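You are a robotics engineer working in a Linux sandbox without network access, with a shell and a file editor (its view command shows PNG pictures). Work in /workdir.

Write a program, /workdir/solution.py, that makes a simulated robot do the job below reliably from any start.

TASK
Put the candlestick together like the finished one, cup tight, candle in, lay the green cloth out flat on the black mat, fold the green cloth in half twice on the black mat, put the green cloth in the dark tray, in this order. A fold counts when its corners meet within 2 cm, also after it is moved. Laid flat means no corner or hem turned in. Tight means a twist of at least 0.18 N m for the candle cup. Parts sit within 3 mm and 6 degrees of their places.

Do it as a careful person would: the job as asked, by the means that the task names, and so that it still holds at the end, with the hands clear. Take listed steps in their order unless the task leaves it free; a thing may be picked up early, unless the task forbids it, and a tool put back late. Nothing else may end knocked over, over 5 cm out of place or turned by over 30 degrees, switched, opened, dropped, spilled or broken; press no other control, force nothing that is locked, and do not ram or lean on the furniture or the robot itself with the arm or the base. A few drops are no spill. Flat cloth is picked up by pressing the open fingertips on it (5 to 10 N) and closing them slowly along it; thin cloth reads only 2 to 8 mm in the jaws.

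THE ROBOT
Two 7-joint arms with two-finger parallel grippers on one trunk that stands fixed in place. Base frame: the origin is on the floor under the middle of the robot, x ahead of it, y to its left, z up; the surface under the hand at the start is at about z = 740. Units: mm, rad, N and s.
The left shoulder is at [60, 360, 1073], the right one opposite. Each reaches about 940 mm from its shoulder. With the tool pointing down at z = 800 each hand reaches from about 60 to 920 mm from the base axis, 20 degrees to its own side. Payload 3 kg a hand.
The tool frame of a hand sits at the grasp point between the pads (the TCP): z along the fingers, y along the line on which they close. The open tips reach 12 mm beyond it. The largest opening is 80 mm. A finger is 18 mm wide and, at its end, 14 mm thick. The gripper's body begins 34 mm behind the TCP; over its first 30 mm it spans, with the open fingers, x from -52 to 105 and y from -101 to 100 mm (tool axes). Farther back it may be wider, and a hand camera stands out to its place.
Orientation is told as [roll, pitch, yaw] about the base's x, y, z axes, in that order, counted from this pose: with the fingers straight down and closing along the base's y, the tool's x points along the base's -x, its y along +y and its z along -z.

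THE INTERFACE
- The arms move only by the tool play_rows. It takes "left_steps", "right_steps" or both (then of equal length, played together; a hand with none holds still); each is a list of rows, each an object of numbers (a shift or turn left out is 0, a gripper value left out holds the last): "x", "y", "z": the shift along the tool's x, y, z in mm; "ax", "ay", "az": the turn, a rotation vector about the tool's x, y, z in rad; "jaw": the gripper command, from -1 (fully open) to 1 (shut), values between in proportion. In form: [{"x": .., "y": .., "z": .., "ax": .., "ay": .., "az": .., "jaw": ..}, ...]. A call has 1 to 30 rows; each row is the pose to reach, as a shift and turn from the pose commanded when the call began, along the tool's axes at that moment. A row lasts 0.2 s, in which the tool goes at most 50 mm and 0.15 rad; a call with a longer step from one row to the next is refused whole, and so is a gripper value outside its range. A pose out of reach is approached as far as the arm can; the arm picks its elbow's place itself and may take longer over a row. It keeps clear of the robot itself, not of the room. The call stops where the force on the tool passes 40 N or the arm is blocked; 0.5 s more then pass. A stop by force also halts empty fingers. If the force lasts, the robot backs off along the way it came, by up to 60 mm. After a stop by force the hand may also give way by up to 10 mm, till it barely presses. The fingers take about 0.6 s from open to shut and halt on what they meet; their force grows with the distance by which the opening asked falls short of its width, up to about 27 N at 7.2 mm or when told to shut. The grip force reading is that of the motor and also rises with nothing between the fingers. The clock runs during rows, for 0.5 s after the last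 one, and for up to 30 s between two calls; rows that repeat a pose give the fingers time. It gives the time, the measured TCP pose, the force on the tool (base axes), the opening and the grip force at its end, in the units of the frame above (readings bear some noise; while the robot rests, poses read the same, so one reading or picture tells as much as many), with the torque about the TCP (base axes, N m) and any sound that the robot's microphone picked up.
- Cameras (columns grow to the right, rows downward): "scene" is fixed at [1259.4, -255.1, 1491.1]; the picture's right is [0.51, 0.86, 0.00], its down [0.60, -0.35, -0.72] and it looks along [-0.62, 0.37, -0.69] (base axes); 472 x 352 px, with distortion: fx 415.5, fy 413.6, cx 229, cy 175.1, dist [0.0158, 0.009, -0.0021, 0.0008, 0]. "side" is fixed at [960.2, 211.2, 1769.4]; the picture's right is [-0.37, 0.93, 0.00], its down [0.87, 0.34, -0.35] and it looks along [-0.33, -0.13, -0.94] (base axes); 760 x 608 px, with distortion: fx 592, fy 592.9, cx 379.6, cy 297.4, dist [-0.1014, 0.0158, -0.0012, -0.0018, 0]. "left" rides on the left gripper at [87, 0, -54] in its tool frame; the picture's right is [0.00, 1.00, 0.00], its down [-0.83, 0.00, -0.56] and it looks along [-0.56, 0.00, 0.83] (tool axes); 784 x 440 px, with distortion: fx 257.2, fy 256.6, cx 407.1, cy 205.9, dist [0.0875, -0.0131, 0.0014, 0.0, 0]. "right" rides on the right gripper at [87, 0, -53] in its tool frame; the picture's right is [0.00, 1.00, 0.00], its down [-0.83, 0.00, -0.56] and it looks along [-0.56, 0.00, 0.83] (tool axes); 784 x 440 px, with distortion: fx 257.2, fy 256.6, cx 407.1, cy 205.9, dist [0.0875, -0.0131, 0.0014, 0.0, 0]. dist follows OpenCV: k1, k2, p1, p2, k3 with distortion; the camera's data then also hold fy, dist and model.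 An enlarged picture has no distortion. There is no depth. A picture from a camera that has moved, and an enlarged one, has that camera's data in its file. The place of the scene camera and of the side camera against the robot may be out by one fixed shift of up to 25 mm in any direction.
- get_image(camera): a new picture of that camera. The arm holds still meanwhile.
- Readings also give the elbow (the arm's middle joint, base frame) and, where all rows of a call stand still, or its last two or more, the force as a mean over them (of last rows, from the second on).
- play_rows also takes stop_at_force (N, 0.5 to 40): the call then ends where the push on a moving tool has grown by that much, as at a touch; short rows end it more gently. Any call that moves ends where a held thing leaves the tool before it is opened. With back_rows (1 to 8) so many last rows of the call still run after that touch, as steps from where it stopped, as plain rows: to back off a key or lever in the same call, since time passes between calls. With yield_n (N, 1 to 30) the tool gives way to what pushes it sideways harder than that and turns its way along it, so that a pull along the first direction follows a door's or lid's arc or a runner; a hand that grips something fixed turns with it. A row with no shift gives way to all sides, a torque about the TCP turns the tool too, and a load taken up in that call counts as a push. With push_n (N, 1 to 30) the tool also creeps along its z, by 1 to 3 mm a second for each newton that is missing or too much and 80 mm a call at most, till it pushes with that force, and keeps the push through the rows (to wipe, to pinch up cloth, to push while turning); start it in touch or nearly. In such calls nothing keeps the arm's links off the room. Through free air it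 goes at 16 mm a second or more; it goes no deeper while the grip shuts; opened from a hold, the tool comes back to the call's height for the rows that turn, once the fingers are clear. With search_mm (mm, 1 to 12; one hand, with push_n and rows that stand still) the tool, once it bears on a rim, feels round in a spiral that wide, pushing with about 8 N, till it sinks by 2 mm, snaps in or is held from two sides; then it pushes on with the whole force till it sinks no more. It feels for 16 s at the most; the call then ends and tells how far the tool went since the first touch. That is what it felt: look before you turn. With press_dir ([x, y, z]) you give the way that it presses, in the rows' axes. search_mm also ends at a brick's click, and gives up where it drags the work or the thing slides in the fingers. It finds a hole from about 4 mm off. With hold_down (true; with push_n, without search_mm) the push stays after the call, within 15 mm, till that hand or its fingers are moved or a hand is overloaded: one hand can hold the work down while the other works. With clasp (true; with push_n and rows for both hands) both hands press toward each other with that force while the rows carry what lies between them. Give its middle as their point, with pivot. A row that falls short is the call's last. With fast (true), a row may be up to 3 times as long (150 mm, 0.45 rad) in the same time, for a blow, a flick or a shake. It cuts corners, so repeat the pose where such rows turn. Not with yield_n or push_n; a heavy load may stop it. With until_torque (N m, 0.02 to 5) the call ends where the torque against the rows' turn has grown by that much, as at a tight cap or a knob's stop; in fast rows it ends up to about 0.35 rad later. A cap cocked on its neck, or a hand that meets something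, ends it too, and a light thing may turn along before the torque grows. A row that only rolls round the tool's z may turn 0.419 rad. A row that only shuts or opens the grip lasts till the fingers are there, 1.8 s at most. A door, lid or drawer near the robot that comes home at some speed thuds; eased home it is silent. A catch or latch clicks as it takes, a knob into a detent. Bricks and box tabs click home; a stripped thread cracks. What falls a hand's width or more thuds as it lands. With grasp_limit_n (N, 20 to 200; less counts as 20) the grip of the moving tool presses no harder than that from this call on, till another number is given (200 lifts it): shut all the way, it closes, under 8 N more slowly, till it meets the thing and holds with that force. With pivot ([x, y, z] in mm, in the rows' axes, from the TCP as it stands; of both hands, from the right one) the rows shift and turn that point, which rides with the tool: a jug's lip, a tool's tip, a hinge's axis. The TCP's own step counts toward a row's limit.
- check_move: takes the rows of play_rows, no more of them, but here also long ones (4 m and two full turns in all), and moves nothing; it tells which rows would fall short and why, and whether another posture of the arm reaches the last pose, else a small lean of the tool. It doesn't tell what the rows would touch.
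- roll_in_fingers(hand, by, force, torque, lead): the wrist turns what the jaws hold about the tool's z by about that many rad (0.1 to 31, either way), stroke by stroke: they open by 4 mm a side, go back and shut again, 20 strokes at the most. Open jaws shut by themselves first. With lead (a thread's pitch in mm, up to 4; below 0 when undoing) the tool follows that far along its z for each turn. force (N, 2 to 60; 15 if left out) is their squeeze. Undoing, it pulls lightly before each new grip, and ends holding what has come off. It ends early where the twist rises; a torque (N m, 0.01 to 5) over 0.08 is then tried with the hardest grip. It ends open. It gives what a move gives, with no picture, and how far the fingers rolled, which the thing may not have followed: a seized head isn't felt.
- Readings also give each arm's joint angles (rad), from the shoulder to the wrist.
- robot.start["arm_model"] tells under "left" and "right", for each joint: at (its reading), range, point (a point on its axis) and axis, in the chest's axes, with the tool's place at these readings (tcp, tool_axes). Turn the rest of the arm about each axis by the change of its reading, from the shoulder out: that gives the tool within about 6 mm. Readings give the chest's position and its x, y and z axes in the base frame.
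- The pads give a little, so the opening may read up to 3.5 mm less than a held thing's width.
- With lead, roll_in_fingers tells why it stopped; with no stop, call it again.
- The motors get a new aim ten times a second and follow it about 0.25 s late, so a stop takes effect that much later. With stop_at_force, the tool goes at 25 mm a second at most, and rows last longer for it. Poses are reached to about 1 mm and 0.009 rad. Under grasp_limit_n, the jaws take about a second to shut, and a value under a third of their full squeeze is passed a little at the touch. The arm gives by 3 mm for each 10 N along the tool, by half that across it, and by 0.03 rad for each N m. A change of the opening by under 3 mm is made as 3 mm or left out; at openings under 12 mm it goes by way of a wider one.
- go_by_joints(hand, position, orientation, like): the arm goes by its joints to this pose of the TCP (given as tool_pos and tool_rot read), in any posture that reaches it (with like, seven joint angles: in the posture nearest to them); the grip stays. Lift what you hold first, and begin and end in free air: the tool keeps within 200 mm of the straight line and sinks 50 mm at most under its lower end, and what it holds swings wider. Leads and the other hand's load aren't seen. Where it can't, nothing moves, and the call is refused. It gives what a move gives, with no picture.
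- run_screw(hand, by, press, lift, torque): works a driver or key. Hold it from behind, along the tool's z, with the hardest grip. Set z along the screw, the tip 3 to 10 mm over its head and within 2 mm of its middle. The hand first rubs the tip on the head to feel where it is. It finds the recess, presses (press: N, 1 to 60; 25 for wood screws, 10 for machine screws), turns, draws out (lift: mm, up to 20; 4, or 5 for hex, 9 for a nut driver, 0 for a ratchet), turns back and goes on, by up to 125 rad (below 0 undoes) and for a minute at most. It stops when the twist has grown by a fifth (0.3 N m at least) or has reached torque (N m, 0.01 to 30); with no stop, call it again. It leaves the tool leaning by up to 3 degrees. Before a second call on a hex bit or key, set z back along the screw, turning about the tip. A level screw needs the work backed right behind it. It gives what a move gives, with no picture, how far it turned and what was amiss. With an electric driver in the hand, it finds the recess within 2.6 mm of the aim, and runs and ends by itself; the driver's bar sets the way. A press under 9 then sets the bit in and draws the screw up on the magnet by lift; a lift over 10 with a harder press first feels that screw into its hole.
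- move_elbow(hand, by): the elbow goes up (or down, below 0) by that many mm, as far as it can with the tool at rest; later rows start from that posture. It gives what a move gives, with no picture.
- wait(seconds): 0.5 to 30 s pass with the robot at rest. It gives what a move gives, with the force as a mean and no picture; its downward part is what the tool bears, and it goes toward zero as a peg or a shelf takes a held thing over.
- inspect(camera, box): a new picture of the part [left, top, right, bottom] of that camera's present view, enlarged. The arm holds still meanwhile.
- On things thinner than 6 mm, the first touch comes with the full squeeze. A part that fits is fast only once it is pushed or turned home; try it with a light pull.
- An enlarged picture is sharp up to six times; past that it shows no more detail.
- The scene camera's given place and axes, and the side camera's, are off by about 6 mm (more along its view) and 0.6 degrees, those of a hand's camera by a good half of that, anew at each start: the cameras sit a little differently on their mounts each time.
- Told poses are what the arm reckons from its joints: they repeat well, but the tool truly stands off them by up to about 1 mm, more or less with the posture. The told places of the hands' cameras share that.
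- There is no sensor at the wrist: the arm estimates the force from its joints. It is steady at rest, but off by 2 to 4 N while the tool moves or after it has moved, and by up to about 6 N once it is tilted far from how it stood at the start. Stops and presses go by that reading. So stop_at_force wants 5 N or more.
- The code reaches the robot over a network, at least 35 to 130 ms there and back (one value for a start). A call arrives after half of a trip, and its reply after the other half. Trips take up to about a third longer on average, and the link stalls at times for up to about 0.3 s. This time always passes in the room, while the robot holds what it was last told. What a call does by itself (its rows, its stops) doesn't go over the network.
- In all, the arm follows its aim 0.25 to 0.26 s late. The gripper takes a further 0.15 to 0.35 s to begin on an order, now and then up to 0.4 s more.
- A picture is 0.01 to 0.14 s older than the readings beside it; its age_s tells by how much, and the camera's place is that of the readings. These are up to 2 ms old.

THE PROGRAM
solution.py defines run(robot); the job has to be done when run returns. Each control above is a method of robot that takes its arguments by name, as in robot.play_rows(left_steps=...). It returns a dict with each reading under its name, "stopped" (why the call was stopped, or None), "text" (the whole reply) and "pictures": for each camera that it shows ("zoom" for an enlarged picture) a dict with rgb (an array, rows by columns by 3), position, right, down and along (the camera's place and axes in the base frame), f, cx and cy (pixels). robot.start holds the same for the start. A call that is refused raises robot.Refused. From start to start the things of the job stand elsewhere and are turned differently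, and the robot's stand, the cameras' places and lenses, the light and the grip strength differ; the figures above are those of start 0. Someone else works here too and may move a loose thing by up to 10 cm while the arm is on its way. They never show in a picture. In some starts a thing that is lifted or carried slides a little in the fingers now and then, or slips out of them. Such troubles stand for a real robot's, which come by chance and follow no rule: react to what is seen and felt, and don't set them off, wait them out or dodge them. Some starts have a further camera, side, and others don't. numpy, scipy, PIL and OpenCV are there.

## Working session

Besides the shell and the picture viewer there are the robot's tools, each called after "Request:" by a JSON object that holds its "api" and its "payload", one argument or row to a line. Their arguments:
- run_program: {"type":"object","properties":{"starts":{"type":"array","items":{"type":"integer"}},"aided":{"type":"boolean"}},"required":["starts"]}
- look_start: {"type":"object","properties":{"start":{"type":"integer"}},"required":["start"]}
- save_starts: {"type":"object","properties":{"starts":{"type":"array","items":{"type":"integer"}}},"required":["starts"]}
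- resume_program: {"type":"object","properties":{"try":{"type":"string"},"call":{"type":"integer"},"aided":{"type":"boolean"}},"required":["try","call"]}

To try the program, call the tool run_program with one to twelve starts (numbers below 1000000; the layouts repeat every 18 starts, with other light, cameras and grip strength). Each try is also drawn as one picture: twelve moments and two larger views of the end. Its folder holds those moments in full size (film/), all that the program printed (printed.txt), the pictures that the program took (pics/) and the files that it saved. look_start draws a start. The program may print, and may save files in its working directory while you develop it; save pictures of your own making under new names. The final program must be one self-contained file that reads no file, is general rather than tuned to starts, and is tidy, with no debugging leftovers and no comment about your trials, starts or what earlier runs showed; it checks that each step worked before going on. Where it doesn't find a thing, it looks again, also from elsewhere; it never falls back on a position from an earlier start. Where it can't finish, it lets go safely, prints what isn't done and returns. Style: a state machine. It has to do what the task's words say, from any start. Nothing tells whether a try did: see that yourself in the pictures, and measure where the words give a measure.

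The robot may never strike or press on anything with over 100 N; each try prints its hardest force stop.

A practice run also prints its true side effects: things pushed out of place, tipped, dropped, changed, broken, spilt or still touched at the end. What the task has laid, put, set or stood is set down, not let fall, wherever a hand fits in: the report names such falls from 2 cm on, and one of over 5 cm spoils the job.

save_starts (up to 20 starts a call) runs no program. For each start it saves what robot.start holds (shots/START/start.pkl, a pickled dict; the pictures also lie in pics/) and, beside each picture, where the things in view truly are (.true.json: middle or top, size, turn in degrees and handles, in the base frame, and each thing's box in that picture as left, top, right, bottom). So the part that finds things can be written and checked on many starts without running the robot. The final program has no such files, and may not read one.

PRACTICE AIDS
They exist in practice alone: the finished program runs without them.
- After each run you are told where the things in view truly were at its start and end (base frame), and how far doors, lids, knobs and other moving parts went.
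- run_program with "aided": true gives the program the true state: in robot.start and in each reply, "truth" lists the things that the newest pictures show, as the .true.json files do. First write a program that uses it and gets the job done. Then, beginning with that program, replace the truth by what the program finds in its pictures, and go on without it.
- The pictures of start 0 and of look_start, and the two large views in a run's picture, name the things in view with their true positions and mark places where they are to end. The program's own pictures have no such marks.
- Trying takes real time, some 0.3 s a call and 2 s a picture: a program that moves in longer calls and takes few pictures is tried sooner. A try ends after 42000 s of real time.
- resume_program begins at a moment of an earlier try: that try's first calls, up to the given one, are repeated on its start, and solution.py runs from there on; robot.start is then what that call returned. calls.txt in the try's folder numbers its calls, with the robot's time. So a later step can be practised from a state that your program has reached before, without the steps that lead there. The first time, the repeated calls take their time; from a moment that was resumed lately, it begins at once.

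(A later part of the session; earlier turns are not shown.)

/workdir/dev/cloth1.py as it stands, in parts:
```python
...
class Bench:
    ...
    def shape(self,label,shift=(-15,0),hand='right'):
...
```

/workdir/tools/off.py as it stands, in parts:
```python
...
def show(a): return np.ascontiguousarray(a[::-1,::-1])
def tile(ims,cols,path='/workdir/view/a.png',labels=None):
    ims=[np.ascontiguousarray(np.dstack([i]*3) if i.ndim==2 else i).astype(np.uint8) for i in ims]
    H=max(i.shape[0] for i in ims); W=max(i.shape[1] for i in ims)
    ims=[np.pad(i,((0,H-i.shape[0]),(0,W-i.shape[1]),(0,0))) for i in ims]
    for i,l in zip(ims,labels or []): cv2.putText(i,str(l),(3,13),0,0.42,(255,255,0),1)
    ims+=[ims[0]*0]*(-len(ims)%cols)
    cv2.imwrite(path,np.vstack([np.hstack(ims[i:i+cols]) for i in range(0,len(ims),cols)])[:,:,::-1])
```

Request:
{"api": "run_program", "payload": {
  "starts": [0,1,2,3,4,5,6,7,8,9,10,11],
  "aided": true
}}

```text
start 0: the program ran to its end; ended at 205 s after 91 calls; force stops 0; side effects: none; picture: runs/007_start0/film.png
truly, at the start (base frame, mm): candlestick foot middle [786.0, -171.0, 810.0], turned -88.0 degrees; brass ball middle [637.0, -140.0, 753.0], turned -65.0 degrees; brass stem middle [710.0, -231.0, 765.0], turned -103.0 degrees; brass collar middle [877.0, -162.0, 748.0], turned -92.0 degrees; drip pan middle [631.0, -229.0, 748.0], turned -99.0 degrees; red candle middle [869.0, -250.0, 790.0], turned -60.0 degrees; candle cup middle [701.0, -284.0, 758.0], turned 167.0 degrees; green cloth middle [759.0, 109.0, 764.0], its own corners [[753.0, 122.0, 743.0], [726.0, 14.0, 744.0], [723.0, 123.0, 762.0], [767.0, 234.0, 743.0]], 20% lying open; black mat top [760.0, 90.0, 742.0], turned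 -90.0 degrees; dark tray top [755.0, 400.0, 745.0], turned -90.0 degrees; mallet rest middle [700.0, -382.0, 768.0], turned -90.0 degrees; mallet rest middle [700.0, -438.0, 768.0], turned -90.0 degrees; gong post middle [850.0, -382.0, 857.0], turned -90.0 degrees; red crest middle [772.0, -410.0, 771.0], turned -90.0 degrees; gong post middle [850.0, -438.0, 857.0], turned -90.0 degrees; drilled parts block middle [775.0, -410.0, 751.0], turned -90.0 degrees
truly, at the end (base frame, mm): candlestick foot middle [786.0, -171.0, 810.0], turned -88.0 degrees; brass ball middle [637.0, -140.0, 753.0], turned -65.0 degrees; brass stem middle [710.0, -231.0, 765.0], turned -103.0 degrees; brass collar middle [877.0, -162.0, 748.0], turned -92.0 degrees; drip pan middle [631.0, -229.0, 748.0], turned -99.0 degrees; red candle middle [869.0, -250.0, 790.0], turned -60.0 degrees; candle cup middle [701.0, -284.0, 758.0], turned 167.0 degrees; green cloth middle [775.0, 102.0, 746.0], its own corners [[767.0, 112.0, 744.0], [745.0, 286.0, 749.0], [612.0, 70.0, 743.0], [822.0, -18.0, 743.0]], 74% lying open; black mat top [760.0, 90.0, 742.0], turned -90.0 degrees; dark tray top [755.0, 400.0, 745.0], turned -90.0 degrees; dark tray middle [755.0, 400.0, 752.0], turned -90.0 degrees; folded blue t-shirt middle [728.0, 657.0, 771.0], turned -89.0 degrees

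start 1: the program ran to its end; ended at 196 s after 86 calls; force stops 0; side effects: none; picture: runs/007_start1/film.png
truly, at the start (base frame, mm): candlestick foot middle [778.0, -172.0, 810.0], turned -103.0 degrees; brass ball middle [650.0, -143.0, 753.0], turned -101.0 degrees; brass stem middle [687.0, -214.0, 765.0], turned -78.0 degrees; brass collar middle [905.0, -156.0, 748.0], turned -72.0 degrees; drip pan middle [618.0, -211.0, 748.0], turned -103.0 degrees; red candle middle [770.0, -260.0, 790.0], turned -84.0 degrees; candle cup middle [784.0, -311.0, 758.0], turned -156.0 degrees; green cloth middle [759.0, 109.0, 764.0], its own corners [[753.0, 122.0, 743.0], [726.0, 15.0, 744.0], [723.0, 123.0, 762.0], [767.0, 234.0, 743.0]], 20% lying open; black mat top [760.0, 90.0, 742.0], turned -90.0 degrees; dark tray top [755.0, 400.0, 745.0], turned -90.0 degrees; mallet rest middle [700.0, -382.0, 768.0], turned -90.0 degrees; gong post middle [850.0, -382.0, 857.0], turned -90.0 degrees; mallet rest middle [700.0, -438.0, 768.0], turned -90.0 degrees; red crest middle [772.0, -410.0, 771.0], turned -90.0 degrees; gong post middle [850.0, -438.0, 857.0], turned -90.0 degrees; drilled parts block middle [775.0, -410.0, 751.0], turned -90.0 degrees
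truly, at the end (base frame, mm): candlestick foot middle [778.0, -172.0, 810.0], turned -103.0 degrees; brass ball middle [650.0, -143.0, 753.0], turned -101.0 degrees; brass stem middle [687.0, -214.0, 765.0], turned -78.0 degrees; brass collar middle [905.0, -156.0, 748.0], turned -72.0 degrees; drip pan middle [618.0, -211.0, 748.0], turned -103.0 degrees; red candle middle [770.0, -260.0, 790.0], turned -84.0 degrees; candle cup middle [784.0, -311.0, 758.0], turned -156.0 degrees; green cloth middle [760.0, 211.0, 755.0], its own corners [[598.0, 241.0, 754.0], [749.0, 228.0, 744.0], [718.0, 229.0, 744.0], [821.0, 167.0, 744.0]], 27% lying open; black mat top [760.0, 90.0, 742.0], turned -90.0 degrees; dark tray top [755.0, 400.0, 745.0], turned -90.0 degrees; dark tray middle [755.0, 400.0, 752.0], turned -90.0 degrees; folded blue t-shirt middle [728.0, 657.0, 771.0], turned -89.0 degrees

start 2: the program ran to its end; ended at 231 s after 98 calls; force stops 0; side effects: none; picture: runs/007_start2/film.png
truly, at the start (base frame, mm): candlestick foot middle [761.0, -153.0, 810.0], turned -91.0 degrees; brass ball middle [630.0, -135.0, 753.0], turned -76.0 degrees; brass stem middle [751.0, -245.0, 765.0], turned -60.0 degrees; brass collar middle [903.0, -138.0, 748.0], turned -90.0 degrees; drip pan middle [645.0, -265.0, 748.0], turned -109.0 degrees; red candle middle [841.0, -257.0, 790.0], turned -95.0 degrees; candle cup middle [920.0, -277.0, 758.0], turned -178.0 degrees; green cloth middle [759.0, 109.0, 764.0], its own corners [[753.0, 122.0, 743.0], [726.0, 14.0, 744.0], [723.0, 123.0, 762.0], [767.0, 234.0, 743.0]], 20% lying open; black mat top [760.0, 90.0, 742.0], turned -90.0 degrees; dark tray top [755.0, 400.0, 745.0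], turned -90.0 degrees; gong post middle [850.0, -382.0, 857.0], turned -90.0 degrees; mallet rest middle [700.0, -382.0, 768.0], turned -90.0 degrees; gong post middle [850.0, -438.0, 857.0], turned -90.0 degrees; dark tray middle [755.0, 400.0, 752.0], turned -90.0 degrees; red crest middle [772.0, -410.0, 771.0], turned -90.0 degrees; mallet rest middle [700.0, -438.0, 768.0], turned -90.0 degrees
truly, at the end (base frame, mm): candlestick foot middle [761.0, -153.0, 810.0], turned -91.0 degrees; brass ball middle [630.0, -135.0, 753.0], turned -76.0 degrees; brass stem middle [751.0, -245.0, 765.0], turned -60.0 degrees; brass collar middle [903.0, -138.0, 748.0], turned -90.0 degrees; drip pan middle [645.0, -265.0, 748.0], turned -109.0 degrees; red candle middle [841.0, -257.0, 790.0], turned -95.0 degrees; candle cup middle [920.0, -277.0, 758.0], turned -178.0 degrees; green cloth middle [678.0, 97.0, 752.0], its own corners [[602.0, -55.0, 774.0], [835.0, 73.0, 745.0], [576.0, 154.0, 743.0], [732.0, 108.0, 743.0]], 46% lying open; black mat top [760.0, 90.0, 742.0], turned -90.0 degrees; dark tray top [755.0, 400.0, 745.0], turned -90.0 degrees; dark tray middle [755.0, 400.0, 752.0], turned -90.0 degrees; folded blue t-shirt middle [728.0, 657.0, 771.0], turned -89.0 degrees; folded blue t-shirt middle [727.0, 660.0, 750.0], turned -91.0 degrees

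start 3: the program ran to its end; ended at 211 s after 93 calls; force stops 6, the hardest at 57 N; side effects: none; picture: runs/007_start3/film.png
truly, at the start (base frame, mm): candlestick foot middle [750.0, -54.0, 810.0], turned -89.0 degrees; brass ball middle [649.0, -52.0, 753.0], turned -109.0 degrees; brass stem middle [724.0, -203.0, 765.0], turned -60.0 degrees; brass collar middle [846.0, -50.0, 748.0], turned -106.0 degrees; drip pan middle [632.0, -159.0, 748.0], turned -112.0 degrees; red candle middle [894.0, -57.0, 790.0], turned -68.0 degrees; candle cup middle [754.0, -148.0, 758.0], turned -166.0 degrees; green cloth middle [759.0, 209.0, 764.0], its own corners [[753.0, 222.0, 743.0], [726.0, 114.0, 744.0], [723.0, 223.0, 762.0], [767.0, 334.0, 743.0]], 20% lying open; black mat top [760.0, 190.0, 742.0], turned -90.0 degrees; dark tray top [755.0, 500.0, 745.0], turned -90.0 degrees; gong post middle [850.0, -282.0, 857.0], turned -90.0 degrees; mallet rest middle [700.0, -282.0, 768.0], turned -90.0 degrees; gong post middle [850.0, -338.0, 857.0], turned -90.0 degrees; red crest middle [772.0, -310.0, 771.0], turned -90.0 degrees; mallet rest middle [700.0, -338.0, 768.0], turned -90.0 degrees; dark tray middle [755.0, 500.0, 752.0], turned -90.0 degrees
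truly, at the end (base frame, mm): candlestick foot middle [751.0, -52.0, 810.0], turned -89.0 degrees; brass ball middle [649.0, -52.0, 753.0], turned -109.0 degrees; brass stem middle [724.0, -203.0, 765.0], turned -60.0 degrees; brass collar middle [846.0, -50.0, 748.0], turned -106.0 degrees; drip pan middle [632.0, -159.0, 748.0], turned -112.0 degrees; red candle middle [894.0, -57.0, 790.0], turned -68.0 degrees; candle cup middle [754.0, -148.0, 758.0], turned -166.0 degrees; green cloth middle [809.0, 144.0, 748.0], its own corners [[847.0, 84.0, 745.0], [767.0, -31.0, 760.0], [660.0, 242.0, 744.0], [815.0, 318.0, 746.0]], 61% lying open; black mat top [760.0, 190.0, 742.0], turned -90.0 degrees; dark tray top [755.0, 500.0, 745.0], turned -90.0 degrees; dark tray middle [755.0, 500.0, 752.0], turned -90.0 degrees

start 4: the program ran to its end; ended at 146 s after 67 calls; force stops 0; side effects: none; picture: runs/007_start4/film.png
truly, at the start (base frame, mm): candlestick foot middle [802.0, -175.0, 810.0], turned -93.0 degrees; brass ball middle [597.0, -134.0, 753.0], turned -108.0 degrees; brass stem middle [730.0, -310.0, 765.0], turned -113.0 degrees; brass collar middle [882.0, -125.0, 748.0], turned -80.0 degrees; drip pan middle [675.0, -161.0, 748.0], turned -59.0 degrees; red candle middle [907.0, -193.0, 790.0], turned -119.0 degrees; candle cup middle [805.0, -271.0, 758.0], turned -169.0 degrees; green cloth middle [759.0, 109.0, 764.0], its own corners [[753.0, 122.0, 743.0], [726.0, 14.0, 744.0], [723.0, 123.0, 762.0], [767.0, 234.0, 743.0]], 20% lying open; black mat top [760.0, 90.0, 742.0], turned -90.0 degrees; dark tray top [755.0, 400.0, 745.0], turned -90.0 degrees; dark tray middle [755.0, 400.0, 752.0], turned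 -90.0 degrees; mallet rest middle [700.0, -382.0, 768.0], turned -90.0 degrees; mallet rest middle [700.0, -438.0, 768.0], turned -90.0 degrees; gong post middle [850.0, -382.0, 857.0], turned -90.0 degrees; red crest middle [772.0, -410.0, 771.0], turned -90.0 degrees; gong post middle [850.0, -438.0, 857.0], turned -90.0 degrees
truly, at the end (base frame, mm): candlestick foot middle [859.0, -176.0, 810.0], turned -94.0 degrees; brass ball middle [597.0, -134.0, 753.0], turned -108.0 degrees; brass stem middle [730.0, -310.0, 765.0], turned -113.0 degrees; brass collar middle [885.0, -121.0, 748.0], turned -73.0 degrees; drip pan middle [675.0, -161.0, 748.0], turned -59.0 degrees; red candle middle [919.0, -195.0, 790.0], turned -116.0 degrees; candle cup middle [805.0, -271.0, 758.0], turned -169.0 degrees; green cloth middle [821.0, 88.0, 747.0], its own corners [[774.0, 86.0, 743.0], [847.0, 248.0, 761.0], [656.0, 84.0, 743.0], [849.0, -108.0, 741.0]], 63% lying open; black mat top [760.0, 90.0, 742.0], turned -90.0 degrees; dark tray top [751.0, 412.0, 745.0], turned -88.0 degrees; dark tray middle [751.0, 412.0, 752.0], turned -88.0 degrees; folded blue t-shirt middle [728.0, 657.0, 771.0], turned -89.0 degrees
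airs,key=lambda x:abs(norm(x[0].point-x[1].point)-L)+60*sum(abs(t.angle-1.6) for t in x)+0.3*sum(t.point[0] for t in x))
        ~~~^^^^^^^^^^^^^^^^^^^^^^^^^^^^^^^^^^^^^^^^^^^^^^^^^^^^^^^^^^^^^^^^^^^^^^^^^^^^^^^^^^^^^^^^^^^^^^^^^^^^^^^^^^^^^^^^^^^^^^^^^^
ValueError: min() iterable argument is empty

start 5: the program ran to its end; ended at 133 s after 66 calls; force stops 2, the hardest at 42 N; side effects: none; picture: runs/007_start5/film.png
truly, at the start (base frame, mm): candlestick foot middle [792.0, -161.0, 810.0], turned -88.0 degrees; brass ball middle [597.0, -129.0, 753.0], turned -91.0 degrees; brass stem middle [744.0, -265.0, 765.0], turned -63.0 degrees; brass collar middle [886.0, -165.0, 748.0], turned -97.0 degrees; drip pan middle [641.0, -238.0, 748.0], turned -123.0 degrees; red candle middle [935.0, -218.0, 790.0], turned -104.0 degrees; candle cup middle [819.0, -266.0, 758.0], turned -153.0 degrees; green cloth middle [759.0, 109.0, 764.0], its own corners [[753.0, 122.0, 743.0], [726.0, 14.0, 744.0], [723.0, 123.0, 762.0], [767.0, 234.0, 743.0]], 20% lying open; black mat top [760.0, 90.0, 742.0], turned -90.0 degrees; dark tray top [755.0, 400.0, 745.0], turned -90.0 degrees; mallet rest middle [700.0, -382.0, 768.0], turned -90.0 degrees; gong post middle [850.0, -382.0, 857.0], turned -90.0 degrees; mallet rest middle [700.0, -438.0, 768.0], turned -90.0 degrees; red crest middle [772.0, -410.0, 771.0], turned -90.0 degrees; gong post middle [850.0, -438.0, 857.0], turned -90.0 degrees; drilled parts block middle [775.0, -410.0, 751.0], turned -90.0 degrees
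truly, at the end (base frame, mm): candlestick foot middle [860.0, -175.0, 810.0], turned -84.0 degrees; brass ball middle [597.0, -129.0, 753.0], turned -91.0 degrees; brass stem middle [744.0, -265.0, 765.0], turned -63.0 degrees; brass collar middle [919.0, -166.0, 748.0], turned -92.0 degrees; drip pan middle [641.0, -238.0, 748.0], turned -123.0 degrees; red candle middle [935.0, -218.0, 790.0], turned -104.0 degrees; candle cup middle [819.0, -266.0, 758.0], turned -153.0 degrees; green cloth middle [721.0, 287.0, 764.0], its own corners [[607.0, 262.0, 773.0], [687.0, 204.0, 758.0], [649.0, 253.0, 745.0], [851.0, 285.0, 776.0]], 28% lying open; black mat top [760.0, 90.0, 742.0], turned -90.0 degrees; dark tray top [755.0, 400.0, 745.0], turned -90.0 degrees; dark tray middle [755.0, 400.0, 752.0], turned -90.0 degrees; folded blue t-shirt middle [728.0, 657.0, 771.0], turned -89.0 degrees; folded blue t-shirt middle [727.0, 660.0, 750.0], turned -91.0 degrees
airs,key=lambda x:abs(norm(x[0].point-x[1].point)-L)+60*sum(abs(t.angle-1.6) for t in x)+0.3*sum(t.point[0] for t in x))
        ~~~^^^^^^^^^^^^^^^^^^^^^^^^^^^^^^^^^^^^^^^^^^^^^^^^^^^^^^^^^^^^^^^^^^^^^^^^^^^^^^^^^^^^^^^^^^^^^^^^^^^^^^^^^^^^^^^^^^^^^^^^^^
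ValueError: min() iterable argument is empty

start 6: the program ran to its end; ended at 96 s after 49 calls; force stops 0; side effects: none; picture: runs/007_start6/film.png
truly, at the start (base frame, mm): candlestick foot middle [776.0, -167.0, 810.0], turned -98.0 degrees; brass ball middle [605.0, -139.0, 753.0], turned -121.0 degrees; brass stem middle [718.0, -300.0, 765.0], turned -96.0 degrees; brass collar middle [921.0, -166.0, 748.0], turned -104.0 degrees; drip pan middle [635.0, -209.0, 748.0], turned -96.0 degrees; red candle middle [770.0, -255.0, 790.0], turned -113.0 degrees; candle cup middle [700.0, -254.0, 758.0], turned -177.0 degrees; green cloth middle [759.0, 109.0, 764.0], its own corners [[753.0, 122.0, 743.0], [726.0, 14.0, 744.0], [723.0, 123.0, 762.0], [767.0, 234.0, 743.0]], 20% lying open; black mat top [760.0, 90.0, 742.0], turned -90.0 degrees; dark tray top [755.0, 400.0, 745.0], turned -90.0 degrees; mallet rest middle [700.0, -382.0, 768.0], turned -90.0 degrees; mallet rest middle [700.0, -438.0, 768.0], turned -90.0 degrees; red crest middle [772.0, -410.0, 771.0], turned -90.0 degrees; gong post middle [850.0, -382.0, 857.0], turned -90.0 degrees; drilled parts block middle [775.0, -410.0, 751.0], turned -90.0 degrees; gong post middle [850.0, -438.0, 857.0], turned -90.0 degrees
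truly, at the end (base frame, mm): candlestick foot middle [776.0, -167.0, 810.0], turned -98.0 degrees; brass ball middle [605.0, -139.0, 753.0], turned -121.0 degrees; brass stem middle [718.0, -300.0, 765.0], turned -96.0 degrees; brass collar middle [921.0, -166.0, 748.0], turned -104.0 degrees; drip pan middle [635.0, -209.0, 748.0], turned -96.0 degrees; red candle middle [770.0, -255.0, 790.0], turned -113.0 degrees; candle cup middle [700.0, -254.0, 758.0], turned -177.0 degrees; green cloth middle [783.0, 136.0, 751.0], its own corners [[723.0, 84.0, 743.0], [669.0, 67.0, 743.0], [802.0, 231.0, 743.0], [785.0, 191.0, 743.0]], 39% lying open; black mat top [760.0, 90.0, 742.0], turned -90.0 degrees; dark tray top [755.0, 400.0, 745.0], turned -90.0 degrees; finished candlestick middle [1055.0, -40.0, 863.0], turned -90.0 degrees; dark tray middle [755.0, 400.0, 752.0], turned -90.0 degrees; mallet rest middle [700.0, -382.0, 768.0], turned -90.0 degrees; gong post middle [850.0, -382.0, 857.0], turned -90.0 degrees; red crest middle [772.0, -410.0, 771.0], turned -90.0 degrees; drilled parts block middle [775.0, -410.0, 751.0], turned -90.0 degrees
un
    s=b.shape('after0'); end=b.mat.centre+[80,160]
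  File "solution.py", line 699, in shape
    s=Shape(v,self.mat_z+3,c); t=self.spy.truth.get('green cloth',{})
  File "solution.py", line 619, in __init__
    raise Setback("the cloth is not in view")
<run_path>.Setback: the cloth is not in view

start 7: the program ran to its end; ended at 213 s after 101 calls; force stops 3, the hardest at 50 N; side effects: none; picture: runs/007_start7/film.png
truly, at the start (base frame, mm): candlestick foot middle [788.0, -171.0, 810.0], turned -104.0 degrees; brass ball middle [604.0, -146.0, 753.0], turned -73.0 degrees; brass stem middle [658.0, -173.0, 765.0], turned -86.0 degrees; brass collar middle [881.0, -145.0, 748.0], turned -109.0 degrees; drip pan middle [611.0, -259.0, 748.0], turned -108.0 degrees; red candle middle [929.0, -175.0, 790.0], turned -50.0 degrees; candle cup middle [768.0, -292.0, 758.0], turned -173.0 degrees; green cloth middle [759.0, 109.0, 764.0], its own corners [[753.0, 122.0, 743.0], [726.0, 14.0, 744.0], [723.0, 123.0, 762.0], [767.0, 234.0, 743.0]], 20% lying open; black mat top [760.0, 90.0, 742.0], turned -90.0 degrees; dark tray top [755.0, 400.0, 745.0], turned -90.0 degrees; mallet rest middle [700.0, -382.0, 768.0], turned -90.0 degrees; gong post middle [850.0, -382.0, 857.0], turned -90.0 degrees; mallet rest middle [700.0, -438.0, 768.0], turned -90.0 degrees; red crest middle [772.0, -410.0, 771.0], turned -90.0 degrees; gong post middle [850.0, -438.0, 857.0], turned -90.0 degrees; drilled parts block middle [775.0, -410.0, 751.0], turned -90.0 degrees
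truly, at the end (base frame, mm): candlestick foot middle [788.0, -171.0, 810.0], turned -104.0 degrees; brass ball middle [604.0, -146.0, 753.0], turned -73.0 degrees; brass stem middle [658.0, -173.0, 765.0], turned -86.0 degrees; brass collar middle [881.0, -145.0, 748.0], turned -109.0 degrees; drip pan middle [611.0, -259.0, 748.0], turned -108.0 degrees; red candle middle [929.0, -175.0, 790.0], turned -50.0 degrees; candle cup middle [768.0, -292.0, 758.0], turned -173.0 degrees; green cloth middle [664.0, 85.0, 747.0], its own corners [[695.0, -80.0, 743.0], [712.0, 72.0, 743.0], [698.0, 205.0, 743.0], [826.0, 107.0, 748.0]], 58% lying open; black mat top [760.0, 90.0, 742.0], turned -90.0 degrees; dark tray top [755.0, 400.0, 745.0], turned -90.0 degrees; dark tray middle [755.0, 400.0, 752.0], turned -90.0 degrees; folded blue t-shirt middle [728.0, 657.0, 771.0], turned -89.0 degrees

start 8: the program ran to its end; ended at 212 s after 92 calls; force stops 1, the hardest at 40 N; side effects: none; picture: runs/007_start8/film.png
truly, at the start (base frame, mm): candlestick foot middle [783.0, -178.0, 810.0], turned -88.0 degrees; brass ball middle [670.0, -135.0, 753.0], turned -76.0 degrees; brass stem middle [682.0, -235.0, 765.0], turned -89.0 degrees; brass collar middle [867.0, -145.0, 748.0], turned -85.0 degrees; drip pan middle [607.0, -235.0, 748.0], turned -105.0 degrees; red candle middle [861.0, -258.0, 790.0], turned -101.0 degrees; candle cup middle [692.0, -297.0, 758.0], turned -163.0 degrees; green cloth middle [759.0, 109.0, 764.0], its own corners [[753.0, 122.0, 743.0], [726.0, 14.0, 744.0], [723.0, 123.0, 762.0], [767.0, 234.0, 743.0]], 20% lying open; black mat top [760.0, 90.0, 742.0], turned -90.0 degrees; dark tray top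 [755.0, 400.0, 745.0], turned -90.0 degrees; mallet rest middle [700.0, -382.0, 768.0], turned -90.0 degrees; gong post middle [850.0, -382.0, 857.0], turned -90.0 degrees; mallet rest middle [700.0, -438.0, 768.0], turned -90.0 degrees; gong post middle [850.0, -438.0, 857.0], turned -90.0 degrees; red crest middle [772.0, -410.0, 771.0], turned -90.0 degrees; dark tray middle [755.0, 400.0, 752.0], turned -90.0 degrees
truly, at the end (base frame, mm): candlestick foot middle [783.0, -178.0, 810.0], turned -88.0 degrees; brass ball middle [670.0, -135.0, 753.0], turned -76.0 degrees; brass stem middle [682.0, -235.0, 765.0], turned -89.0 degrees; brass collar middle [867.0, -145.0, 748.0], turned -85.0 degrees; drip pan middle [607.0, -235.0, 748.0], turned -105.0 degrees; red candle middle [861.0, -258.0, 790.0], turned -101.0 degrees; candle cup middle [692.0, -297.0, 758.0], turned -163.0 degrees; green cloth middle [745.0, 115.0, 744.0], its own corners [[805.0, 204.0, 744.0], [636.0, 278.0, 741.0], [581.0, -1.0, 743.0], [861.0, -50.0, 743.0]], 91% lying open; black mat top [760.0, 90.0, 742.0], turned -90.0 degrees; dark tray top [757.0, 401.0, 745.0], turned -90.0 degrees; dark tray middle [757.0, 401.0, 752.0], turned -90.0 degrees; folded blue t-shirt middle [728.0, 657.0, 771.0], turned -89.0 degrees

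start 9: the program ran to its end; ended at 206 s after 96 calls; force stops 0; side effects: none; picture: runs/007_start9/film.png
truly, at the start (base frame, mm): candlestick foot middle [794.0, -161.0, 810.0], turned -96.0 degrees; brass ball middle [637.0, -141.0, 753.0], turned -94.0 degrees; brass stem middle [701.0, -277.0, 765.0], turned -103.0 degrees; brass collar middle [916.0, -132.0, 748.0], turned -125.0 degrees; drip pan middle [655.0, -218.0, 748.0], turned -83.0 degrees; red candle middle [854.0, -245.0, 790.0], turned -60.0 degrees; candle cup middle [791.0, -249.0, 758.0], turned 146.0 degrees; green cloth middle [759.0, 109.0, 764.0], its own corners [[753.0, 122.0, 743.0], [726.0, 14.0, 744.0], [723.0, 123.0, 762.0], [767.0, 234.0, 743.0]], 20% lying open; black mat top [760.0, 90.0, 742.0], turned -90.0 degrees; dark tray top [755.0, 400.0, 745.0], turned -90.0 degrees; mallet rest middle [700.0, -382.0, 768.0], turned -90.0 degrees; mallet rest middle [700.0, -438.0, 768.0], turned -90.0 degrees; gong post middle [850.0, -382.0, 857.0], turned -90.0 degrees; red crest middle [772.0, -410.0, 771.0], turned -90.0 degrees; gong post middle [850.0, -438.0, 857.0], turned -90.0 degrees; drilled parts block middle [775.0, -410.0, 751.0], turned -90.0 degrees
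truly, at the end (base frame, mm): candlestick foot middle [792.0, -168.0, 810.0], turned -96.0 degrees; brass ball middle [637.0, -141.0, 753.0], turned -94.0 degrees; brass stem middle [701.0, -277.0, 765.0], turned -103.0 degrees; brass collar middle [916.0, -132.0, 748.0], turned -125.0 degrees; drip pan middle [655.0, -218.0, 748.0], turned -83.0 degrees; red candle middle [854.0, -245.0, 790.0], turned -60.0 degrees; candle cup middle [791.0, -249.0, 758.0], turned 146.0 degrees; green cloth middle [715.0, 91.0, 747.0], its own corners [[840.0, -70.0, 746.0], [591.0, -18.0, 743.0], [637.0, 175.0, 743.0], [871.0, 215.0, 744.0]], 85% lying open; black mat top [760.0, 90.0, 742.0], turned -90.0 degrees; dark tray top [755.0, 400.0, 745.0], turned -90.0 degrees; dark tray middle [755.0, 400.0, 752.0], turned -90.0 degrees; folded blue t-shirt middle [728.0, 657.0, 771.0], turned -89.0 degrees; folded blue t-shirt middle [727.0, 660.0, 750.0], turned -91.0 degrees

start 10: the program ran to its end; ended at 156 s after 78 calls; force stops 2, the hardest at 57 N; side effects: none; picture: runs/007_start10/film.png
truly, at the start (base frame, mm): candlestick foot middle [795.0, -171.0, 810.0], turned -98.0 degrees; brass ball middle [695.0, -153.0, 753.0], turned -121.0 degrees; brass stem middle [716.0, -269.0, 765.0], turned -54.0 degrees; brass collar middle [907.0, -149.0, 748.0], turned -98.0 degrees; drip pan middle [631.0, -262.0, 748.0], turned -104.0 degrees; red candle middle [909.0, -249.0, 790.0], turned -89.0 degrees; candle cup middle [810.0, -291.0, 758.0], turned 163.0 degrees; green cloth middle [759.0, 109.0, 764.0], its own corners [[753.0, 122.0, 743.0], [726.0, 15.0, 744.0], [723.0, 123.0, 762.0], [767.0, 234.0, 743.0]], 20% lying open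; black mat top [760.0, 90.0, 742.0], turned -90.0 degrees; dark tray top [755.0, 400.0, 745.0], turned -90.0 degrees; brass finial middle [655.0, -815.0, 759.0], turned 180.0 degrees; gong beam middle [686.0, -625.0, 749.0], turned -90.0 degrees; dark tray middle [755.0, 400.0, 752.0], turned -90.0 degrees
truly, at the end (base frame, mm): candlestick foot middle [795.0, -171.0, 810.0], turned -98.0 degrees; brass ball middle [695.0, -153.0, 753.0], turned -121.0 degrees; brass stem middle [716.0, -269.0, 765.0], turned -54.0 degrees; brass collar middle [907.0, -149.0, 748.0], turned -98.0 degrees; drip pan middle [631.0, -262.0, 748.0], turned -104.0 degrees; red candle middle [909.0, -249.0, 790.0], turned -89.0 degrees; candle cup middle [810.0, -291.0, 758.0], turned 163.0 degrees; green cloth middle [713.0, 277.0, 763.0], its own corners [[846.0, 359.0, 763.0], [676.0, 186.0, 746.0], [604.0, 216.0, 743.0], [673.0, 214.0, 743.0]], 34% lying open; black mat top [760.0, 90.0, 742.0], turned -90.0 degrees; dark tray top [755.0, 400.0, 745.0], turned -90.0 degrees; dark tray middle [755.0, 400.0, 752.0], turned -90.0 degrees; folded blue t-shirt middle [728.0, 657.0, 771.0], turned -89.0 degrees
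airs,key=lambda x:abs(norm(x[0].point-x[1].point)-L)+60*sum(abs(t.angle-1.6) for t in x)+0.3*sum(t.point[0] for t in x))
        ~~~^^^^^^^^^^^^^^^^^^^^^^^^^^^^^^^^^^^^^^^^^^^^^^^^^^^^^^^^^^^^^^^^^^^^^^^^^^^^^^^^^^^^^^^^^^^^^^^^^^^^^^^^^^^^^^^^^^^^^^^^^^
ValueError: min() iterable argument is empty

start 11: the program ran to its end; ended at 189 s after 93 calls; force stops 6, the hardest at 57 N; side effects: none; picture: runs/007_start11/film.png
truly, at the start (base frame, mm): candlestick foot middle [790.0, -166.0, 810.0], turned -101.0 degrees; brass ball middle [588.0, -130.0, 753.0], turned -102.0 degrees; brass stem middle [677.0, -268.0, 765.0], turned -57.0 degrees; brass collar middle [921.0, -164.0, 748.0], turned -98.0 degrees; drip pan middle [601.0, -223.0, 748.0], turned -75.0 degrees; red candle middle [821.0, -280.0, 790.0], turned -84.0 degrees; candle cup middle [684.0, -201.0, 758.0], turned -141.0 degrees; green cloth middle [759.0, 109.0, 764.0], its own corners [[753.0, 122.0, 743.0], [726.0, 14.0, 744.0], [723.0, 123.0, 762.0], [767.0, 234.0, 743.0]], 20% lying open; black mat top [760.0, 90.0, 742.0], turned -90.0 degrees; dark tray top [755.0, 400.0, 745.0], turned -90.0 degrees; brass finial middle [655.0, -815.0, 759.0], turned 180.0 degrees; brass finial middle [655.0, -880.0, 759.0], turned 180.0 degrees; gong beam middle [686.0, -625.0, 749.0], turned -90.0 degrees; mallet stand middle [745.0, -850.0, 752.0], turned -90.0 degrees; small mallet middle [745.0, -850.0, 764.0], turned -90.0 degrees; dark tray middle [755.0, 400.0, 752.0], turned -90.0 degrees
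truly, at the end (base frame, mm): candlestick foot middle [789.0, -166.0, 810.0], turned -102.0 degrees; brass ball middle [588.0, -130.0, 753.0], turned -102.0 degrees; brass stem middle [677.0, -268.0, 765.0], turned -57.0 degrees; brass collar middle [921.0, -164.0, 748.0], turned -98.0 degrees; drip pan middle [601.0, -223.0, 748.0], turned -75.0 degrees; red candle middle [821.0, -280.0, 790.0], turned -84.0 degrees; candle cup middle [684.0, -201.0, 758.0], turned -141.0 degrees; green cloth middle [652.0, 272.0, 755.0], its own corners [[557.0, 280.0, 751.0], [618.0, 177.0, 743.0], [642.0, 292.0, 744.0], [806.0, 274.0, 742.0]], 34% lying open; black mat top [760.0, 90.0, 742.0], turned -90.0 degrees; dark tray top [755.0, 400.0, 745.0], turned -90.0 degrees; dark tray middle [755.0, 400.0, 752.0], turned -90.0 degrees; folded blue t-shirt middle [728.0, 657.0, 771.0], turned -89.0 degrees
```

```bash
cd /workdir; cat > tools/tops.py <<'E'
import sys,glob,cv2,numpy as np
run=sys.argv[1]; w=int(sys.argv[2]); ks=sys.argv[3:]
rows=[]
for k in ks:
    ims=[cv2.resize(cv2.imread(f),(w,w),interpolation=cv2.INTER_AREA) for f in sorted(glob.glob(f'/workdir/runs/{run}_start{k}/top_*.png'))]
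    if ims: cv2.putText(ims[0],str(k),(3,w-6),0,0.7,(0,255,255),2); rows.append(np.hstack(ims))
W=max(r.shape[1] for r in rows)
cv2.imwrite('/workdir/view/a.png',np.vstack([np.pad(r,((0,0),(0,W-r.shape[1]),(0,0))) for r in rows]))
E
python tools/tops.py 007 290 0 1 2 3 4 5; for k in 0 1 2 3 4 5 6 7 8 9 10 11; do echo "== $k $(grep '#' runs/007_start$k/log.txt | tail -1 | grep -o 't=.*')" | cut -c1-40; grep -E "^(\{|pinched|stretched|MISSED|carry)" runs/007_start$k/log.txt | tr -d "'" | cut -c1-110 | tr '\n' ';'; echo; done
```

```text
== 0 t=205.3 rt=1253
{opening: 30, inset: 22, diag: 1, speed: 30};pinched {left: 2.3};pinched {left: 1.8};pinched {right: 2.3};stretched stopped in row 7 (left hand): the force on the tool changed by as much as was asked; the commanded p;pinched {left: 2.3, right: 0.8};MISSED;pinched {left: 3.1, right: 0.0};MISSED;
== 1 t=195.7 rt=1430
{opening: 40, inset: 30, diag: 1, speed: 44};pinched {left: 3.1};pinched {left: 2.5};pinched {right: 7.0};stretched stopped in row 7 (right hand): the force on the tool changed by as much as was asked; the commanded ;pinched {left: 2.2, right: 8.1};carry stopped stopped in row 7 (right hand): the held thing left the tool; the commanded pose is now the measu;stretched None 285 2.2 0.0;
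== 2 t=230.9 rt=1552
{opening: 24, inset: 14, diag: 1, speed: 30};pinched {left: 2.1};pinched {left: 1.8};pinched {right: 0.0};stretched stopped in row 5 (left hand): the force on the tool changed by as much as was asked; the commanded p;pinched {left: 0.0, right: 2.1};MISSED;pinched {left: 1.9, right: 1.9};stretched stopped in row 10 (left hand): the force on the tool changed by as much as was asked; the commanded ;
== 3 t=210.5 rt=1231
{opening: 30, inset: 12, diag: 0, speed: 44};pinched {left: 3.1};pinched {left: 1.4};pinched {right: 8.2};stretched stopped in row 7 (left hand): the force on the tool changed by as much as was asked; the commanded p;carry stopped stopped in row 13 (right hand): the force on the tool passed its limit at 40 N (the readings are;carry stopped stopped in row 3 (right hand): the force on the tool passed its limit at 55 N (the readings are ;pinched {left: 0.0, right: 0.0};MISSED;pinched {left: 0.0, right: 0.0};MISSED;
== 4 t=146.4 rt=930
{opening: 40, inset: 20, diag: 0, speed: 30};pinched {left: 2.0};pinched {left: 3.6};pinched {right: 2.4};stretched stopped in row 15 (right hand): the force on the tool changed by as much as was asked; the commanded;
== 5 t=132.6 rt=887
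{opening: 24, inset: 24, diag: 0, speed: 44};pinched {left: 8.3};pinched {left: 1.4};pinched {right: 0.0};stretched None 389 1.4 0.0;carry stopped stopped in row 15 (left hand): the force on the tool passed its limit at 40 N (the readings are ;
== 6 t=95.6 rt=485
{opening: 30, inset: 22, diag: 1, speed: 30};pinched {left: 2.6};pinched {left: 0.0};MISSED;
== 7 t=212.4 rt=1250
{opening: 40, inset: 30, diag: 1, speed: 44};pinched {left: 2.6};pinched {left: 2.2};pinched {right: 0.0};stretched None 242 2.2 0.0;pinched {left: 0.0, right: 0.0};MISSED;pinched {left: 1.9, right: 3.0};carry stopped stopped in row 7 (right hand): the force on the tool passed its limit at 42 N (the readings are ;stretched stopped in row 5 (left hand): the force on the tool changed by as much as was asked; the commanded p;
== 8 t=211.6 rt=1167
{opening: 24, inset: 14, diag: 1, speed: 30};pinched {left: 2.2};pinched {left: 2.0};pinched {right: 2.0};stretched stopped in row 7 (right hand): the force on the tool changed by as much as was asked; the commanded ;pinched {left: 0.0, right: 0.0};MISSED;pinched {left: 2.0, right: 0.0};MISSED;
== 9 t=205.5 rt=1394
{opening: 30, inset: 12, diag: 0, speed: 44};pinched {left: 4.3};pinched {left: 0.7};MISSED;pinched {left: 2.4};pinched {right: 2.6};stretched stopped in row 8 (left hand): the force on the tool changed by as much as was asked; the commanded p;pinched {left: 2.2, right: 2.9};stretched stopped in row 2 (left hand): the force on the tool changed by as much as was asked (hand on the oth;
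== 10 t=155.8 rt=911
{opening: 40, inset: 20, diag: 0, speed: 30};pinched {left: 2.5};pinched {left: 2.2};pinched {right: 0.0};stretched None 390 1.9 0.0;pinched {left: 0.0, right: 0.0};MISSED;
== 11 t=188.7 rt=1118
{opening: 24, inset: 24, diag: 0, speed: 44};pinched {left: 4.4};pinched {left: 1.9};pinched {right: 0.0};stretched None 390 1.7 0.0;carry stopped stopped in row 13 (right hand): the force on the tool passed its limit at 40 N (the readings are;carry stopped stopped in row 3 (right hand): the force on the tool passed its limit at 55 N (the readings are ;carry stopped stopped in row 3 (right hand): the force on the tool passed its limit at 57 N (the readings are ;pinched {left: 0.0, right: 0.0};MISSED;pinched {left: 0.0, right: 0.0};MISSED;
```

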